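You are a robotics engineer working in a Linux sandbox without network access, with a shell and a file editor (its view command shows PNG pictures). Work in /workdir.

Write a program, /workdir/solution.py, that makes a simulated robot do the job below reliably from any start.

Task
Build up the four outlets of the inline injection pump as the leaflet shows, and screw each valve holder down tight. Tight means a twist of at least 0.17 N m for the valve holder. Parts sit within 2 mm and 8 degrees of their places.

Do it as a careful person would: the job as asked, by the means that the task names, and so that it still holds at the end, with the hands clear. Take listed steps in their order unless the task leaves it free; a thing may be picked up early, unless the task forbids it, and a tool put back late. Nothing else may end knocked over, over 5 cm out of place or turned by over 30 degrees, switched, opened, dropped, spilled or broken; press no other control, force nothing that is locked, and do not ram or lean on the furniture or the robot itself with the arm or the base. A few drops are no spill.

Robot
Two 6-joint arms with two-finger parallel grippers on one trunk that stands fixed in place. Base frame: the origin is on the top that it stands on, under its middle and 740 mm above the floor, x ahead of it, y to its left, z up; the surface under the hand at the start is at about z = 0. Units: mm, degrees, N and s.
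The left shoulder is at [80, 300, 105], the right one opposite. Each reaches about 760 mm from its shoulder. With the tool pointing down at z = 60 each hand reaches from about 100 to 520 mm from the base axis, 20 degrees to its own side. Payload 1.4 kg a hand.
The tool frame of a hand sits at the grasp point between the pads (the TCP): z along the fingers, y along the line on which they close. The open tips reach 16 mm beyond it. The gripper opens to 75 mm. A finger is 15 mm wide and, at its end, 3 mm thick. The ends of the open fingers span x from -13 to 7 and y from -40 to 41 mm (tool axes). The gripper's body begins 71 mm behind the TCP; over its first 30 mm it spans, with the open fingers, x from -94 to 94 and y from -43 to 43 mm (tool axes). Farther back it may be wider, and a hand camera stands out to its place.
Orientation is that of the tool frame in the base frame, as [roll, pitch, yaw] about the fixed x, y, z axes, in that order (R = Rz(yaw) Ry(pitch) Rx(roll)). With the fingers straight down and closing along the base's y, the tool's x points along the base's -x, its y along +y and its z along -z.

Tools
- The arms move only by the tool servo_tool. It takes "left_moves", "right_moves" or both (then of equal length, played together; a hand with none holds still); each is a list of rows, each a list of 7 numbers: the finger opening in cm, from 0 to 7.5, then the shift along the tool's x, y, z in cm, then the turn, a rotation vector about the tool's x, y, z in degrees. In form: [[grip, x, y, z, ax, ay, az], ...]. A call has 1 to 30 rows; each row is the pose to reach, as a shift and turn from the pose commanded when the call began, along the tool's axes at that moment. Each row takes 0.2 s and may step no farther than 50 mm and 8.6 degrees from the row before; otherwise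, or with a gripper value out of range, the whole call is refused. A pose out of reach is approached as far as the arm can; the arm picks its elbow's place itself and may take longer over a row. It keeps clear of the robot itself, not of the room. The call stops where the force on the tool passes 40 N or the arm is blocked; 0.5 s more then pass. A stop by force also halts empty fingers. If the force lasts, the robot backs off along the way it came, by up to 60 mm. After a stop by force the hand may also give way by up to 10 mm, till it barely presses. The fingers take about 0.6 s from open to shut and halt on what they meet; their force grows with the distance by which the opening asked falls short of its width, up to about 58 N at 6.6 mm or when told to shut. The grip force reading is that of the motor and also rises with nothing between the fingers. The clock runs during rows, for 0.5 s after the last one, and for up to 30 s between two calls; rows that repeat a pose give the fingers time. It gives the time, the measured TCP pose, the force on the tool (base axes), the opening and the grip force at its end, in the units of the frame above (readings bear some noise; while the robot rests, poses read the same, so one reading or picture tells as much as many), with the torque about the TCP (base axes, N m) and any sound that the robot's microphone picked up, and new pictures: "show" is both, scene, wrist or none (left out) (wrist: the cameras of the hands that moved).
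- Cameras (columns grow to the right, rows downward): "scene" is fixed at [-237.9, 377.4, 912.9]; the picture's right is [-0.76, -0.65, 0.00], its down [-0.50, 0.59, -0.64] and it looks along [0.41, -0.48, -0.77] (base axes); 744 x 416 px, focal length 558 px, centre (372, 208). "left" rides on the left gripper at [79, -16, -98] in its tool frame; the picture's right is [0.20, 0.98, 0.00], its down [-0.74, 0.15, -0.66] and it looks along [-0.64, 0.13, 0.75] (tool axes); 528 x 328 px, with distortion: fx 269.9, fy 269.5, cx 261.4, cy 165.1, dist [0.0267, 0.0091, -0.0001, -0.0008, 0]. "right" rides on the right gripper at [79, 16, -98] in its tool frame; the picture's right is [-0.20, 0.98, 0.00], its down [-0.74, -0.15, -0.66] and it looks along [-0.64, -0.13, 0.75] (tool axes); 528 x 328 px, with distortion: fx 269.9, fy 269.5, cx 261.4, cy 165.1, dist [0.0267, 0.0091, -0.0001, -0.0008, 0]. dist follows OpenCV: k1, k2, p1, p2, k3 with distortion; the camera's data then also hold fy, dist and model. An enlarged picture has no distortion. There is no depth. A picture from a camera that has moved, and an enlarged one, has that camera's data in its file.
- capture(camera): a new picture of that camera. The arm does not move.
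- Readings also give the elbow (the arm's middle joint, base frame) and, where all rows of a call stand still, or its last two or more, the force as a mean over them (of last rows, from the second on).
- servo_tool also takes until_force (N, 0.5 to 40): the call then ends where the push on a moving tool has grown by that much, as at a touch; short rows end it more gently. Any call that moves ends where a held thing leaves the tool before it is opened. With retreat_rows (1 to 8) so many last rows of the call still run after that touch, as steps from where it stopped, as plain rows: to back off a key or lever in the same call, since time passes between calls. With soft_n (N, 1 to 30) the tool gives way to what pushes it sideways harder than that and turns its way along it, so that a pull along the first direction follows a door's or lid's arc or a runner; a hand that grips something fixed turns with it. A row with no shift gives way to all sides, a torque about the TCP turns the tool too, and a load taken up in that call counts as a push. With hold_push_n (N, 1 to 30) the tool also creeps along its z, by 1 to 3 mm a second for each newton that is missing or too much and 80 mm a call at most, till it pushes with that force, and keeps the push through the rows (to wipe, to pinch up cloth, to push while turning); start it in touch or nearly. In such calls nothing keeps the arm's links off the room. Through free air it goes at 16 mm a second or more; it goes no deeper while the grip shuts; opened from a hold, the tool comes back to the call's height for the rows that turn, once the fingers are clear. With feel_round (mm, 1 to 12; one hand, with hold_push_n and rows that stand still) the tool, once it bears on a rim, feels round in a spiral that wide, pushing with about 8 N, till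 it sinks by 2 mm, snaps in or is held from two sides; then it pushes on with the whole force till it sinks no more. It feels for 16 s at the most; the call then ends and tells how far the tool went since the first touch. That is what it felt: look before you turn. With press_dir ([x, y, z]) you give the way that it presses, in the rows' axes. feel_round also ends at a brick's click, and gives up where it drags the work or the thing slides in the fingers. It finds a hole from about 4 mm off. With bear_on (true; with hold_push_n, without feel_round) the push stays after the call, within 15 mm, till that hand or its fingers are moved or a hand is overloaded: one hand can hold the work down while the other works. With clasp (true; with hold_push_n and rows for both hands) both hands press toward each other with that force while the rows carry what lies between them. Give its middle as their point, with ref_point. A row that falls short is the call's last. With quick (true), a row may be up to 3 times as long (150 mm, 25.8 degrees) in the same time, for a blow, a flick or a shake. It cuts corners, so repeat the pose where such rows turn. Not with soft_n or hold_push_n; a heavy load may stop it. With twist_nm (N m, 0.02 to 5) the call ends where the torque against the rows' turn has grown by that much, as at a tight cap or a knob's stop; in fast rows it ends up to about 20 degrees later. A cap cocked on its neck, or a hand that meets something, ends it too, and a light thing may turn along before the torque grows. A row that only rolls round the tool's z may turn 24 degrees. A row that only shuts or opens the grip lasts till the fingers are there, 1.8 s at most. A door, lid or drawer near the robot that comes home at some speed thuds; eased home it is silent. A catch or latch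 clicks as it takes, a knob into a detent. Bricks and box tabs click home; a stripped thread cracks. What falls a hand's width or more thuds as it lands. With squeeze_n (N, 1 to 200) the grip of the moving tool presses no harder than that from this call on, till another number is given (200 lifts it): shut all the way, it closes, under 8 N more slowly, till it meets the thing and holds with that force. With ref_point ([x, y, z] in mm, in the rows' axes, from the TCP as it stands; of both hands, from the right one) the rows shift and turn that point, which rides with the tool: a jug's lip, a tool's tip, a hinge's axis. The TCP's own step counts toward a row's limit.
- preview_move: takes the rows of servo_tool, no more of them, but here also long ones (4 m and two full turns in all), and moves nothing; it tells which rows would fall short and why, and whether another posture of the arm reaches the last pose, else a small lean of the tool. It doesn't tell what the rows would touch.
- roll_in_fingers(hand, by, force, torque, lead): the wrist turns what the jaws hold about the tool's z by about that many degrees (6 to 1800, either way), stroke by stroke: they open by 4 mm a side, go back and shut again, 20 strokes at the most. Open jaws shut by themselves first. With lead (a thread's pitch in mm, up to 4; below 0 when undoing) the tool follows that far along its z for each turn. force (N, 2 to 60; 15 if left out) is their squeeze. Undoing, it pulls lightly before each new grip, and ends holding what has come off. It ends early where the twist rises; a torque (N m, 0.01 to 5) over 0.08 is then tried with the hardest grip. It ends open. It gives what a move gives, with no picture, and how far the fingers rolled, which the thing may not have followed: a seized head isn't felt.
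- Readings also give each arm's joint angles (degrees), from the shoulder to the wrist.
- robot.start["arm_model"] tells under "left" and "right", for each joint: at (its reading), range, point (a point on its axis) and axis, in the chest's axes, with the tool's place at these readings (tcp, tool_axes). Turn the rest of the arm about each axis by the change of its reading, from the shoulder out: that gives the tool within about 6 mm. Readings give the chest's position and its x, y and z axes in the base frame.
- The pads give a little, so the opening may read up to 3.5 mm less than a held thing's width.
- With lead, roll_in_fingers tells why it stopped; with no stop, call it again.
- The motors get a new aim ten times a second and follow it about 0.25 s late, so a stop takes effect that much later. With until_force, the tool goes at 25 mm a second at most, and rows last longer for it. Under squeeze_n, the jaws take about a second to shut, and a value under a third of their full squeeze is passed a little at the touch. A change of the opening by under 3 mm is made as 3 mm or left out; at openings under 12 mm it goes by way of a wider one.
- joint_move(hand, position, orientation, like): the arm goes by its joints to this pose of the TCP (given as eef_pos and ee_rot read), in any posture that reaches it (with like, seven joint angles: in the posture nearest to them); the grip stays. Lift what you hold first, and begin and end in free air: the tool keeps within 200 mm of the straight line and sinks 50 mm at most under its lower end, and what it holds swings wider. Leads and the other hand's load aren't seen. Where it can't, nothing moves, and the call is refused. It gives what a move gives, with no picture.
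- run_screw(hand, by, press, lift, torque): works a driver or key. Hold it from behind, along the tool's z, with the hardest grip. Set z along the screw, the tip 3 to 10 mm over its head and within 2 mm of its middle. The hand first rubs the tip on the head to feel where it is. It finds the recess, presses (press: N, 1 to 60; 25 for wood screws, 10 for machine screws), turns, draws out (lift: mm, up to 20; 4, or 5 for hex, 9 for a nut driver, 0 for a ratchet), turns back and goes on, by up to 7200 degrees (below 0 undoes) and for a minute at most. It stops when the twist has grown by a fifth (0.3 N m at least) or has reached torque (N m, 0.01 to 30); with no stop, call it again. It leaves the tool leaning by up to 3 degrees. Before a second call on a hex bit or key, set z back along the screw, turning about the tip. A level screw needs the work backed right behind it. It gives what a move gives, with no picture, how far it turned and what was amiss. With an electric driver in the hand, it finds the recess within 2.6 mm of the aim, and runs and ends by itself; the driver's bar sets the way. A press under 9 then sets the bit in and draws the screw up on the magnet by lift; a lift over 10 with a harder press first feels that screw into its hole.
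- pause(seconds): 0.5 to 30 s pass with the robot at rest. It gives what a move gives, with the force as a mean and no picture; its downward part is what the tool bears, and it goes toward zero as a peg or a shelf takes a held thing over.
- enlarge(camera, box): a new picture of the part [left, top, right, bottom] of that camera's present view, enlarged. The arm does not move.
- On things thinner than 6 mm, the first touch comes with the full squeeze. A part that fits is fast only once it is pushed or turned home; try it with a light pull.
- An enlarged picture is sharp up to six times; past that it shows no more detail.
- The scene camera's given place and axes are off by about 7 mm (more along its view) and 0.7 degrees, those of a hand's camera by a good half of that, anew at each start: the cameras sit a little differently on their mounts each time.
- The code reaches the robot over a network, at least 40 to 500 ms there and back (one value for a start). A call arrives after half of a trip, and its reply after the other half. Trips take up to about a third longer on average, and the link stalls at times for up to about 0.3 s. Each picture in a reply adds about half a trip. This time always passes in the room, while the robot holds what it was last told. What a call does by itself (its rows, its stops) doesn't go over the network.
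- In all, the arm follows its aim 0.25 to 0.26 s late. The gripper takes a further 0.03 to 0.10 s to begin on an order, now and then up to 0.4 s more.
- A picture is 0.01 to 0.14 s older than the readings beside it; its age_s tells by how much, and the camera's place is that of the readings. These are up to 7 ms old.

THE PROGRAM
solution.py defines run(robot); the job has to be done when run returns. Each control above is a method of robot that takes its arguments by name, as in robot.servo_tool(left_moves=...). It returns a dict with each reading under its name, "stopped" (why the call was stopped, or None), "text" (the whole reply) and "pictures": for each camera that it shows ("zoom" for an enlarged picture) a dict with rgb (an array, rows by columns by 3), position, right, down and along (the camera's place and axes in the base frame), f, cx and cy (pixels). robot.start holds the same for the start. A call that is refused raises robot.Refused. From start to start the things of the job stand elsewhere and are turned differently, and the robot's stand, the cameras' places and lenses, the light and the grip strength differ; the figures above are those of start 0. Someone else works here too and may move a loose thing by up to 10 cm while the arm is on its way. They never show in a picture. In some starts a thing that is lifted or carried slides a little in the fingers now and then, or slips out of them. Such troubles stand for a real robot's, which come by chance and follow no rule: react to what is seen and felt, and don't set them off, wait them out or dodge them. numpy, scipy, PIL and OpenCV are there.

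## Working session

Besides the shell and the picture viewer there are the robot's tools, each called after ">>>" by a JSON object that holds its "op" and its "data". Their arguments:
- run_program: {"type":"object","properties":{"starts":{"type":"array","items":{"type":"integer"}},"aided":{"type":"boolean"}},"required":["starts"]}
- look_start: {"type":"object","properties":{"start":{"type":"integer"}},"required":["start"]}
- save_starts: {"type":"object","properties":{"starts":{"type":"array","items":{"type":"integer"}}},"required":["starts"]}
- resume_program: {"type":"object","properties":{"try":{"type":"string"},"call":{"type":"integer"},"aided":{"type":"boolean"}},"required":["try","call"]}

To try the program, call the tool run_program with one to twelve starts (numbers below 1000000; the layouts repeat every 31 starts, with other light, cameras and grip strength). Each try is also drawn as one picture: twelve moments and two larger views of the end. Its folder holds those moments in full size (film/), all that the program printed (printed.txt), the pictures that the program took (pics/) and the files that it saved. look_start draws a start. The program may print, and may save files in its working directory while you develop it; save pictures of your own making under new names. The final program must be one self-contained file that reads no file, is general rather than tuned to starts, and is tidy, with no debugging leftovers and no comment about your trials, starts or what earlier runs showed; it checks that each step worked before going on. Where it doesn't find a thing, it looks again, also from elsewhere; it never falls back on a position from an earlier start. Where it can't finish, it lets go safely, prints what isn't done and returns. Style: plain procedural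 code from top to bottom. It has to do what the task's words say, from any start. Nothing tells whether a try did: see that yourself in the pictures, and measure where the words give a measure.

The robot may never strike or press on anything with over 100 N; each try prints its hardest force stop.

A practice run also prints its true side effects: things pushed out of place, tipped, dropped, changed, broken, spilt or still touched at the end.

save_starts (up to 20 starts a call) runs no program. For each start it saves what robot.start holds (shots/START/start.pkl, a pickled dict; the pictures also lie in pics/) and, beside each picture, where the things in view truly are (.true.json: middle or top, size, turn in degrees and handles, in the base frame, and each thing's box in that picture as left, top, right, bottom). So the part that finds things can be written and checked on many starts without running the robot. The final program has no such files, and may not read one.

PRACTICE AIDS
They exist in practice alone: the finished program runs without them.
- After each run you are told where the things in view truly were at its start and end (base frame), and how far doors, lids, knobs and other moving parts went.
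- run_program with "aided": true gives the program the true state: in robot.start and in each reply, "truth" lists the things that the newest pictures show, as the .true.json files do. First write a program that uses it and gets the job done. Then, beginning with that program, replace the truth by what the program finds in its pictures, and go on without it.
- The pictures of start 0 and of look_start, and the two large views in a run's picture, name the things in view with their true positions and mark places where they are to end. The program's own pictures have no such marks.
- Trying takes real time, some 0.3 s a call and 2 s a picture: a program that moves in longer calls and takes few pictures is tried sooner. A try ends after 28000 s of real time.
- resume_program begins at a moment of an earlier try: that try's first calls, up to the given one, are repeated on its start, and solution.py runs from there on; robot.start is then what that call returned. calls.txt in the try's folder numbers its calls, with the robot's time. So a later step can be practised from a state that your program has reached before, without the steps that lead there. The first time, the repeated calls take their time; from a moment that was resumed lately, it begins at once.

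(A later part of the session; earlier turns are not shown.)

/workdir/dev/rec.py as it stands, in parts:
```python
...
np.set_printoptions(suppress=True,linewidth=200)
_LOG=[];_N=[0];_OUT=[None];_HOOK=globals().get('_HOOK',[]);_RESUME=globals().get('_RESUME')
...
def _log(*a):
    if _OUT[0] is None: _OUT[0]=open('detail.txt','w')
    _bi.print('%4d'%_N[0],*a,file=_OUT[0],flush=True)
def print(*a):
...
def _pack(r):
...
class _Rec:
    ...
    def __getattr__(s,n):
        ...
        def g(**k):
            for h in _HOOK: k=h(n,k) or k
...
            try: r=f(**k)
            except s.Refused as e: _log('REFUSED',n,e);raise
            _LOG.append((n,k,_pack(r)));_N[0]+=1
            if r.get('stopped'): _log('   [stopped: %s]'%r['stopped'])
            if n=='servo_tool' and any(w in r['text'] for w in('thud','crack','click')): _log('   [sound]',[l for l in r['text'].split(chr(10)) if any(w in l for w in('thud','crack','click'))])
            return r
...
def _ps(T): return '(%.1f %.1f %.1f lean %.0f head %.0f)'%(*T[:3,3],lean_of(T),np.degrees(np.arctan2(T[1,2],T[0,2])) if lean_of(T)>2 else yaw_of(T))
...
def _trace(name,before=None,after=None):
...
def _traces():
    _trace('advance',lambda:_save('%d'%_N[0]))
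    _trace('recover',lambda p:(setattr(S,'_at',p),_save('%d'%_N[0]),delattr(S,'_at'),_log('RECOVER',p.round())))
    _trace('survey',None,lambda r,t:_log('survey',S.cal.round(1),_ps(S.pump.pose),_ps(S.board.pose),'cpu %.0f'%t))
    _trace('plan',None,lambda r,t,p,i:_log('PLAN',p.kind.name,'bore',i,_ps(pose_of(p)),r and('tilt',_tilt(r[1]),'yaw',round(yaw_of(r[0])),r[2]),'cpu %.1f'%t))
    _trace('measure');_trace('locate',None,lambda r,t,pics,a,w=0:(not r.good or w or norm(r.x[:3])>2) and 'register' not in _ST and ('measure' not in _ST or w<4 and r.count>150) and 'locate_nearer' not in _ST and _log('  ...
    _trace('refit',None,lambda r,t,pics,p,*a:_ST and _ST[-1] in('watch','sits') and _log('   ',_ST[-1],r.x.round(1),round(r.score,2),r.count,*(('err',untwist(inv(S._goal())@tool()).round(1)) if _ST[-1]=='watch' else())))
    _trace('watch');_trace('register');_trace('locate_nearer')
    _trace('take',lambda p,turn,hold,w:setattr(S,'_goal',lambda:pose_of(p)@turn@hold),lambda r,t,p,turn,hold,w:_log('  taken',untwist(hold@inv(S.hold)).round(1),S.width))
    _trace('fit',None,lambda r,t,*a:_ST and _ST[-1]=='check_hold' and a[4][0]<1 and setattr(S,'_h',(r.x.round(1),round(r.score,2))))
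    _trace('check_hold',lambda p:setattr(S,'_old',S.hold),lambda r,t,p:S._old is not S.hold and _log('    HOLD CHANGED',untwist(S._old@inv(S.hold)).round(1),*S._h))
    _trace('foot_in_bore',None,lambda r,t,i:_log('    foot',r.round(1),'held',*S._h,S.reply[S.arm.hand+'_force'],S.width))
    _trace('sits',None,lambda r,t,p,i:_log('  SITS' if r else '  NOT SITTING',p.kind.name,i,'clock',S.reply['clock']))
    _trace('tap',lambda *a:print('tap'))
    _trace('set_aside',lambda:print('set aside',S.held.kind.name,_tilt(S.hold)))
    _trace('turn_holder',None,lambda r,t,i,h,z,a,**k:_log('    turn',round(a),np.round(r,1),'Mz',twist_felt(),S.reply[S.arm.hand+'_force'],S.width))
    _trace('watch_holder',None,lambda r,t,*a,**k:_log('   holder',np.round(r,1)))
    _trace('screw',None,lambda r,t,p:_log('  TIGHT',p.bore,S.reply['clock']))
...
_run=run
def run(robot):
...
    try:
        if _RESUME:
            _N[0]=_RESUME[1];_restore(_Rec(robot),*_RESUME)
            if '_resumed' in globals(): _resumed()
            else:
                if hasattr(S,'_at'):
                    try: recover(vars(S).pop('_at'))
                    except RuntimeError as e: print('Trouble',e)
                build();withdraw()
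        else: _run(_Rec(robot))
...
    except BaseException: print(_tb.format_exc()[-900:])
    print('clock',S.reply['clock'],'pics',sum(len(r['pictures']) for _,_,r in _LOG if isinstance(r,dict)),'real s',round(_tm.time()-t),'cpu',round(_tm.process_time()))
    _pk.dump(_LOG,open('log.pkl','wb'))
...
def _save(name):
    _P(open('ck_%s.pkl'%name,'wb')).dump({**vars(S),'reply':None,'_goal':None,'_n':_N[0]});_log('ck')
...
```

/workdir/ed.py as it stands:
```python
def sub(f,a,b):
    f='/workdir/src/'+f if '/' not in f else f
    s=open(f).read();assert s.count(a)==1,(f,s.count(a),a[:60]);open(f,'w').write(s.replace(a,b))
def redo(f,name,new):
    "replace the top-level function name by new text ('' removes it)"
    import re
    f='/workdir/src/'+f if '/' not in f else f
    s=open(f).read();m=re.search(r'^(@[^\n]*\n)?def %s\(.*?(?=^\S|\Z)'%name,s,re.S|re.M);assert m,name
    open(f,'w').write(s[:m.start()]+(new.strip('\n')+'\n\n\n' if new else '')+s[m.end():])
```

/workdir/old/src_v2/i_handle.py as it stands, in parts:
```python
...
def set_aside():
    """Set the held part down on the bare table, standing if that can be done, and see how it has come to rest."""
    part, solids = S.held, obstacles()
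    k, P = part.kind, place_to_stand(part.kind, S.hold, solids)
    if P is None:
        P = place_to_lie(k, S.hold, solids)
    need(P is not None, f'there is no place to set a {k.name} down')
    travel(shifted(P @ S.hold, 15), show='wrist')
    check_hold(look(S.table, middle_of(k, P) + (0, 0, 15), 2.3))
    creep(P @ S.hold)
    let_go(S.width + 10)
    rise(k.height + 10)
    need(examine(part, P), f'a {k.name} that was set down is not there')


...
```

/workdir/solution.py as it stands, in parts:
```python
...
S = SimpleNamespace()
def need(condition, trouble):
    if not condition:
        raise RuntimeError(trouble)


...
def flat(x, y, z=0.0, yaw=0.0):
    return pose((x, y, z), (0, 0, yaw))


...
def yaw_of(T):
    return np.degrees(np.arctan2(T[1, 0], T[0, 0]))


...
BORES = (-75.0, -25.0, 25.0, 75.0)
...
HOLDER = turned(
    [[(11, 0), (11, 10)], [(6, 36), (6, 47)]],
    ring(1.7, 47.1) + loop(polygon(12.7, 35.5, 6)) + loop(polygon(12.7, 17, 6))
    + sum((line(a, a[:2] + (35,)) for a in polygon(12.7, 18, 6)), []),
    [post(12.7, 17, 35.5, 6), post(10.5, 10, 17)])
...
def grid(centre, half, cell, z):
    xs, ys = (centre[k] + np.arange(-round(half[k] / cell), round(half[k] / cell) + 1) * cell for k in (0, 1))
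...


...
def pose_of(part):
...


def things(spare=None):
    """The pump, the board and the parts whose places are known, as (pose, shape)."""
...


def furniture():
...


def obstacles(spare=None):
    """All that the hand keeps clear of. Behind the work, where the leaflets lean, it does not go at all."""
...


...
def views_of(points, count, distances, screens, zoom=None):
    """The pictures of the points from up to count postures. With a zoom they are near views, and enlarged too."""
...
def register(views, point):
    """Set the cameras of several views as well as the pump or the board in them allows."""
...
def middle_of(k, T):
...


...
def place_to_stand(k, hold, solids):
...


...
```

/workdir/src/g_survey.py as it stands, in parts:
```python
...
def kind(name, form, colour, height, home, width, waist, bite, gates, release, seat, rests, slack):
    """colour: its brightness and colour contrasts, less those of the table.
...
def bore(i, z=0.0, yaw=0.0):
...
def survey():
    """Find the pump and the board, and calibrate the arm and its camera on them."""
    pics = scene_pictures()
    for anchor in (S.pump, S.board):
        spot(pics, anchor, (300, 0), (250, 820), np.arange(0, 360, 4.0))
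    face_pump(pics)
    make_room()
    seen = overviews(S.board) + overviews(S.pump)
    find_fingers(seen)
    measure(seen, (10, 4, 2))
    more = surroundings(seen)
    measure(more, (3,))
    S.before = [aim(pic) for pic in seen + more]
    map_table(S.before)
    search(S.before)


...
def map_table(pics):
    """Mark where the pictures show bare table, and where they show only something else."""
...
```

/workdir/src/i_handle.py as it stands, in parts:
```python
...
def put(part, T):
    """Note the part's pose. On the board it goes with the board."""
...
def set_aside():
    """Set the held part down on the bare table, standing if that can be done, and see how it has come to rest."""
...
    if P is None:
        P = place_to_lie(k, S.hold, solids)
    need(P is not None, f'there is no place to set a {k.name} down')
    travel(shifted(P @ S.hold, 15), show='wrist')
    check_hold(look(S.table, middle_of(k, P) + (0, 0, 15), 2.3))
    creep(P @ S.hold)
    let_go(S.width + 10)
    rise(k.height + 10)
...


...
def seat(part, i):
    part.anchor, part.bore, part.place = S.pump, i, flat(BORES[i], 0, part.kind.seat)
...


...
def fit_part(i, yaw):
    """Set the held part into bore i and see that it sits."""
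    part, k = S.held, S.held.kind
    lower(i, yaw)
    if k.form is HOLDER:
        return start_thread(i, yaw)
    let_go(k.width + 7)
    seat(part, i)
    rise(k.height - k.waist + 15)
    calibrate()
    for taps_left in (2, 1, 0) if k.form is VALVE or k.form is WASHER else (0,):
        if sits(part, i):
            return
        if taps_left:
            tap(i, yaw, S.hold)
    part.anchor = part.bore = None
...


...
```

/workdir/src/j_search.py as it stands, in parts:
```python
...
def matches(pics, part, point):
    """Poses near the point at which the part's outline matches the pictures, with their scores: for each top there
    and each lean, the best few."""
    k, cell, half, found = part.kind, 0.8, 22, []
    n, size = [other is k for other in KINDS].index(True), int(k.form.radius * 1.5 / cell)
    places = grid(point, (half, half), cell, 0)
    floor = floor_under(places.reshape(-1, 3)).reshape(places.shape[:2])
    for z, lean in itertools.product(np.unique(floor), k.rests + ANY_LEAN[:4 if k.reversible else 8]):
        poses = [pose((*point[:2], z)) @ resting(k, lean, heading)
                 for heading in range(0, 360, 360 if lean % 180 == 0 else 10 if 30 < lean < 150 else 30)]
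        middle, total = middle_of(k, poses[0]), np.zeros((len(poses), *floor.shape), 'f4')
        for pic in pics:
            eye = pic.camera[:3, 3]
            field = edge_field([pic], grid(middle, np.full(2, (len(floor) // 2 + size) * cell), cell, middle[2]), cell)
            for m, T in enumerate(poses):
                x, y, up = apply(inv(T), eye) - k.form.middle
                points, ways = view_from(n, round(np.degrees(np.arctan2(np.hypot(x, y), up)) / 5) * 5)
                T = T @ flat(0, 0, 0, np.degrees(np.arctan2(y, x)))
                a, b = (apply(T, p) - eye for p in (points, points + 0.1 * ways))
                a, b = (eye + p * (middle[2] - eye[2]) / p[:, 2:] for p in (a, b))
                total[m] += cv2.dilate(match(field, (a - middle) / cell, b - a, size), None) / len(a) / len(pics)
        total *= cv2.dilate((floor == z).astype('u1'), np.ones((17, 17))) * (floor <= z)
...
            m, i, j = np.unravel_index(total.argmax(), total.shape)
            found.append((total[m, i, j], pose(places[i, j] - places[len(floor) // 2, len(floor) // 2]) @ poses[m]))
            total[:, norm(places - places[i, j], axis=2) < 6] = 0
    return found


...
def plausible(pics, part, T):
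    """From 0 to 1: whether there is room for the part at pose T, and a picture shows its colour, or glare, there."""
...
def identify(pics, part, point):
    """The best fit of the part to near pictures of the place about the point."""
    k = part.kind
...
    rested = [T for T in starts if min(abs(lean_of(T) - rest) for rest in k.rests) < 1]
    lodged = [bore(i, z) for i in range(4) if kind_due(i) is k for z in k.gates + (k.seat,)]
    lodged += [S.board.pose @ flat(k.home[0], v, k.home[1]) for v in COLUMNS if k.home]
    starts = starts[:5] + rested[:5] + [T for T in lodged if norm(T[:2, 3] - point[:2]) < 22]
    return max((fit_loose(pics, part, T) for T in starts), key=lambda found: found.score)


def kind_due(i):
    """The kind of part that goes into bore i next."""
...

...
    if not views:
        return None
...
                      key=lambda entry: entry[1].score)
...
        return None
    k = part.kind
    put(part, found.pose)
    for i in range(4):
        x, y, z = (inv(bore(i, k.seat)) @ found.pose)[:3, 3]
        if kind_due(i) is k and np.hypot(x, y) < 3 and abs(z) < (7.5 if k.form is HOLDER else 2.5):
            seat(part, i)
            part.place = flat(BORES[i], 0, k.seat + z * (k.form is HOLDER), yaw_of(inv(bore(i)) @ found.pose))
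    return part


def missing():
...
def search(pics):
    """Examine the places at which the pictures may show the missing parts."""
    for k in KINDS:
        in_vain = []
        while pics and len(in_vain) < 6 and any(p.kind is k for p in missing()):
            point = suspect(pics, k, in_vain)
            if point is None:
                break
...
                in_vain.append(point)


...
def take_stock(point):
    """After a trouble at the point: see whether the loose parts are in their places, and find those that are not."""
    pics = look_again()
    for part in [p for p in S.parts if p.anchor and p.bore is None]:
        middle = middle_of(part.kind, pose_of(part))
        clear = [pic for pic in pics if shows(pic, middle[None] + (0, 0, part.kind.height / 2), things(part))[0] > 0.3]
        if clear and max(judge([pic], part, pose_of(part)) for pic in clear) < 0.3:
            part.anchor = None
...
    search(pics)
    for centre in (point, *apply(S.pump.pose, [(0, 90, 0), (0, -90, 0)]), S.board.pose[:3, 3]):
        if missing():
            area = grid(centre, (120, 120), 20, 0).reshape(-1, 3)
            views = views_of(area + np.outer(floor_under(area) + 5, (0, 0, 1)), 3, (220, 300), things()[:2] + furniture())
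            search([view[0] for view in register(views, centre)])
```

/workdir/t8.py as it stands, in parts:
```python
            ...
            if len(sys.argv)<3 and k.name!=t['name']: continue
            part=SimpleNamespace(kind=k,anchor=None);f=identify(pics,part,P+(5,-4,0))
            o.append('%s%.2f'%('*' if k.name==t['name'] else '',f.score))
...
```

```bash
cd /workdir && python3 - <<'EOF'
from ed import *
sub('j_search.py',"        for _ in range(3):\n            m, i, j","        for _ in range(8 if lean in k.rests else 2):\n            m, i, j")
sub('j_search.py',"""    rough = sorted(matches(pics, part, point), key=lambda m: -m[0])[:40]
    starts = [T for _, T in sorted(rough, key=lambda m: -m[0] * plausible(pics, part, m[1]))]
""","""    starts = [T for _, T in sorted(matches(pics, part, point), key=lambda m: -m[0] * plausible(pics, part, m[1]))]
""")
sub('j_search.py',"starts[:5] + rested[:3]","starts[:5] + rested[:5]")
redo('j_search.py','examine','''
def examine(point):
    """Look closely, from two sides, whether a missing part is near the point. If so, note it and give it."""
    views = views_of(point + grid((0, 0), (12, 12), 12, 4).reshape(-1, 3), 2, (165, 200, 260), things() + furniture(), 2.6)
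    if not views:
        return None
    pics = [view[1] for view in register(views, point)]
    part, found = max(((part, identify(pics, part, point)) for part in {p.kind.name: p for p in missing()}.values()),
                      key=lambda entry: entry[1].score)
    if found.score < 0.38:
        return None
    k = part.kind
    put(part, found.pose)
    for i in range(4):
        x, y, z = (inv(bore(i, k.seat)) @ found.pose)[:3, 3]
        if kind_due(i) is k and np.hypot(x, y) < 3 and abs(z) < (7.5 if k.form is HOLDER else 2.5):
            seat(part, i)
            part.place = flat(BORES[i], 0, k.seat + z * (k.form is HOLDER), yaw_of(inv(bore(i)) @ found.pose))
    return part
''')
sub('j_search.py',"if not examine(next(p for p in missing() if p.kind is k), point):","if not examine(point):")
sub('j_search.py',"examine(part, middle)","examine(middle)")
sub('i_handle.py',"need(examine(part, middle_of(k, P)),","need(examine(middle_of(k, P)),")
sub('i_handle.py',"""    examine(part, bore(i)[:3, 3])
    need(part.bore == i, f'a {k.name} does not sit in bore {i + 1}')""","""    examine(bore(i)[:3, 3])
    need(kind_due(i) is not k, f'a {k.name} does not sit in bore {i + 1}')""")
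sub('i_handle.py',"""    part, solids = S.held, obstacles()
    k, P = part.kind, place_to_stand(part.kind, S.hold, solids)
""","""    k, solids = S.held.kind, obstacles()
    P = place_to_stand(k, S.hold, solids)
""")
sub('i_handle.py',"""    part.anchor, part.bore, part.place = S.pump, i, flat(BORES[i], 0, part.kind.seat)
""","""    part.anchor, part.bore, part.place = S.pump, i, flat(BORES[i], 0, part.kind.seat)
    S.barred = []
""")
sub('m_main.py',"""            elif missing():
                search(S.before)
""","")
sub('g_survey.py',"    map_table(S.before)\n","    map_table(S.before)\n    search(S.before)\n")
sub('/workdir/dev/rec.py',"""    _trace('examine',lambda p,T:_log('  examine',p.kind.name,_ps(T)),lambda r,t,p,T:print('examined',p.kind.name,r and _ps(pose_of(p))))
    _trace('search',None,lambda r,t,pics,c,w:_log('  searched',c.round(),len(pics),w,'cpu %.1f'%t,'missing',[p.kind.name for p in missing()]))
""","""    _trace('identify',None,lambda r,t,pics,p,c:_log('    identify',p.kind.name,_ps(r.pose),round(r.score,2),'cpu %.1f'%t))
    _trace('examine',lambda c:(setattr(S,'_pt',c),_save('e%d'%_N[0]),_log('  examine',c.round())),lambda r,t,c:(_log if 'survey' in _ST else print)('examined',c.round(),r and (r.kind.name,_ps(pose_of(r)),r.bore)))
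    _trace('search',None,lambda r,t,pics:_log('  searched',len(pics),'cpu %.1f'%t,'missing',[p.kind.name for p in missing()]))
    _trace('look_again',None,lambda r,t:_log('  looked again',len(r),'of',len(S.before)))
""")
sub('/workdir/dev/rec.py',"""    _trace('fit_loose',None,lambda r,t,pics,p,T:_log('      loose',p.kind.name,_ps(T),'->',_ps(r.pose),round(r.score,2),r.count))
""","")
sub('/workdir/dev/rec.py',"in('watch','sits','examine')","in('watch','sits')")
sub('/workdir/dev/rec.py',"""            for h in _HOOK: k=h(n,k) or k
""","""            for h in _HOOK: k=h(n,k) or k
            if _tm.time()-_T0[0]>_LIMIT or sum(l.startswith('Trouble') for l in _SAID)>_TROUBLES: raise KeyboardInterrupt('dev limit')
""")
sub('/workdir/dev/rec.py',"_RESUME=globals().get('_RESUME')\n","_RESUME=globals().get('_RESUME')\n_T0=[_tm.time()];_SAID=[];_LIMIT=globals().get('_LIMIT',3600);_TROUBLES=globals().get('_TROUBLES',5)\n")
sub('/workdir/dev/rec.py',"    _log('##',*a);_bi.print(_N[0],*a)","    _SAID.append(str(a[0]));_log('##',*a);_bi.print(_N[0],*a)")
sub('/workdir/dev/rec.py',"    except BaseException: print(_tb.format_exc()[-900:])","    except KeyboardInterrupt: print('dev limit')\n    except BaseException: print(_tb.format_exc()[-900:])")
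sub('/workdir/dev/rec.py',"    t=_tm.time();_traces()","    t=_T0[0]=_tm.time();_traces()")
EOF
grep -n "examine\|search(" src/*.py | head -20; ./mk.sh; python3 -m pyflakes solution.py 2>/dev/null | head; sed -i 's/f=identify(pics,part,P+(5,-4,0))/f=identify(pics,part,P+(5,-4,0))/' t8.py; ./py.sh t8.py 020_start0 | awk '$0 !~ /\*0\.[6-9]/'
```

```text
src/g_survey.py:139:    search(S.before)
src/i_handle.py:78:    need(examine(middle_of(k, P)), f'a {k.name} that was set down is not there')
src/i_handle.py:159:    examine(bore(i)[:3, 3])
src/j_search.py:124:def examine(point):
src/j_search.py:148:def suspect(pics, k, examined):
src/j_search.py:149:    """The likeliest place, besides those examined, where the pictures show something new in the colour of that kind."""
src/j_search.py:151:    for point in examined:
src/j_search.py:168:def search(pics):
src/j_search.py:176:            if not examine(point):
src/j_search.py:200:            examine(middle)
src/j_search.py:201:    search(pics)
src/j_search.py:206:            search([view[0] for view in register(views, centre)])
1927 solution.py
delivery valve [170.0, -51.0, 8.0] 110 2 *0.51 err [ 0.2 -0.5  0. ] lean 109 col 1.00 cpu 4
delivery valve [91.0, -33.0, 8.0] 109 2 *0.28 err [ 5.9 -3.2  0.8] lean 109 col 1.00 cpu 2
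copper washer [209.0, -164.0, 126.0] 0 2 *0.03 err [15.8 -2.1  0.5] lean 0 col 0.06 cpu 1
valve spring [225.0, -164.0, 109.0] 108 2 *0.27 err [-13.3  -2.9  22.7] lean 90 col 0.75 cpu 1
```

>>> {"op": "run_program", "data": {"starts": [0,6]}}

```text
start 0: the program ran to its end; ended at 327 s after 144 calls; force stops 0; side effects: ip barrel0 is still touched; picture: runs/022_start0/film.png
truly, at the start (base frame, mm): pump barrel middle [93.0, 124.0, 36.0], turned -75.0 degrees; delivery valve middle [107.0, 70.0, 23.0], turned -75.0 degrees; copper washer middle [121.0, 20.0, 21.0], turned -75.0 degrees; valve spring middle [134.0, -28.0, 22.0], turned -75.0 degrees; pump barrel middle [136.0, 136.0, 36.0], turned -75.0 degrees; delivery valve middle [151.0, 82.0, 23.0], turned -75.0 degrees; copper washer middle [165.0, 32.0, 21.0], turned -75.0 degrees; valve spring middle [178.0, -16.0, 22.0], turned -75.0 degrees; pump barrel middle [180.0, 148.0, 36.0], turned -75.0 degrees; delivery valve middle [194.0, 94.0, 23.0], turned -75.0 degrees; copper washer middle [208.0, 44.0, 21.0], turned -75.0 degrees; valve spring middle [221.0, -5.0, 22.0], turned -75.0 degrees; pump barrel middle [223.0, 160.0, 36.0], turned -75.0 degrees; delivery valve middle [238.0, 106.0, 23.0], turned -75.0 degrees; copper washer middle [251.0, 55.0, 21.0], turned -75.0 degrees; valve spring middle [264.0, 7.0, 22.0], turned -75.0 degrees
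truly, at the end (base frame, mm): pump barrel middle [93.0, 125.0, 92.0], turned -75.0 degrees; delivery valve middle [107.0, 70.0, 23.0], turned -75.0 degrees; copper washer middle [121.0, 20.0, 21.0], turned -75.0 degrees; valve spring middle [134.0, -28.0, 22.0], turned -75.0 degrees; pump barrel middle [136.0, 136.0, 36.0], turned -75.0 degrees; delivery valve middle [151.0, 82.0, 23.0], turned -75.0 degrees; copper washer middle [165.0, 32.0, 21.0], turned -75.0 degrees; valve spring middle [178.0, -16.0, 22.0], turned -75.0 degrees; pump barrel middle [180.0, 148.0, 36.0], turned -75.0 degrees; copper washer middle [208.0, 44.0, 21.0], turned -75.0 degrees; valve spring middle [221.0, -5.0, 22.0], turned -75.0 degrees; pump barrel middle [223.0, 160.0, 36.0], turned -75.0 degrees; delivery valve middle [238.0, 106.0, 23.0], turned -75.0 degrees; copper washer middle [251.0, 55.0, 21.0], turned -75.0 degrees; valve holder middle [88.0, -168.0, 24.0], turned -62.0 degrees; valve holder middle [102.0, -118.0, 24.0], turned -119.0 degrees
97 Trouble: there is no free way.
139 Trouble: there is no free way.
141 Trouble: there is no free way.
142 Trouble: the arm has been stopped on its way.
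143 Trouble: the arm has been stopped on its way.
144 Trouble: the arm has been stopped on its way.
144 dev limit
144 clock 327.1 pics 67 real s 425 cpu 87

start 6: the program ran to its end; ended at 1466 s after 734 calls; force stops 0; side effects: ip washer2 is still touched; picture: runs/022_start6/film.png
truly, at the start (base frame, mm): pump barrel middle [266.0, -202.0, 36.0], turned -98.0 degrees; delivery valve middle [258.0, -258.0, 23.0], turned -98.0 degrees; copper washer middle [251.0, -309.0, 21.0], turned -98.0 degrees; valve spring middle [244.0, -359.0, 22.0], turned -98.0 degrees; pump barrel middle [310.0, -208.0, 36.0], turned -98.0 degrees; delivery valve middle [302.0, -264.0, 23.0], turned -98.0 degrees; copper washer middle [295.0, -315.0, 21.0], turned -98.0 degrees; pump barrel middle [355.0, -215.0, 36.0], turned -98.0 degrees; delivery valve middle [347.0, -270.0, 23.0], turned -98.0 degrees; copper washer middle [340.0, -322.0, 21.0], turned -98.0 degrees; valve spring middle [333.0, -371.0, 22.0], turned -98.0 degrees; pump barrel middle [399.0, -221.0, 36.0], turned -98.0 degrees; delivery valve middle [392.0, -276.0, 23.0], turned -98.0 degrees; copper washer middle [384.0, -328.0, 21.0], turned -98.0 degrees; valve spring middle [377.0, -377.0, 22.0], turned -98.0 degrees; valve holder middle [126.0, -482.0, 24.0], turned -60.0 degrees
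truly, at the end (base frame, mm): delivery valve middle [275.0, -615.0, 124.0], turned -40.0 degrees; valve spring middle [244.0, -359.0, 22.0], turned -98.0 degrees; delivery valve middle [275.0, -565.0, 124.0], turned -111.0 degrees; delivery valve middle [275.0, -515.0, 124.0], turned -112.0 degrees; copper washer middle [423.0, -429.0, 12.0], turned -83.0 degrees; valve spring middle [333.0, -371.0, 22.0], turned -98.0 degrees; delivery valve middle [275.0, -465.0, 124.0], turned -30.0 degrees; valve spring middle [377.0, -377.0, 22.0], turned -98.0 degrees; valve holder middle [126.0, -482.0, 24.0], turned -60.0 degrees; valve holder middle [173.0, -504.0, 24.0], turned -77.0 degrees; valve holder middle [143.0, -544.0, 24.0], turned -91.0 degrees; valve holder middle [111.0, -596.0, 24.0], turned -78.0 degrees; filter lid middle [325.0, 190.0, 29.0], turned -90.0 degrees; injection pump leaflet middle [586.0, -404.0, 133.0], turned -87.0 degrees; parts board middle [322.0, -289.0, 22.0], turned -98.0 degrees; yellow filter element middle [225.0, 190.0, 25.0], turned -90.0 degrees
288 Trouble: there is no free way.
352 Trouble: there is no free way.
396 examined [ 143. -542.   23.] None
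403 examined [ 335. -250.   20.] None
412 examined [ 380. -255.   20.] None
431 examined [ 140. -545.    8.] ('valve holder', '(147.0 -539.7 -1.2 lean 0 head 4)', None)
491 Trouble: there is no free way.
535 examined [ 113. -595.   23.] ('valve holder', '(119.8 -593.8 -1.0 lean 1 head 17)', None)
536 Trouble: there is no free way.
591 Trouble: a copper washer has slipped out of the fingers.
638 examined [ 390. -195.   46.] None
652 examined [ 420. -410.    2.] ('copper washer', '(422.8 -403.9 0.2 lean 0 head -0)', None)
682 tap
692 tap
719 examined [ 279. -501.  126.] ('copper washer', '(278.6 -500.7 117.1 lean 0 head -86)', 1)
734 Trouble: there is no free way.
734 dev limit
734 clock 1465.5 pics 409 real s 1661 cpu 160
```

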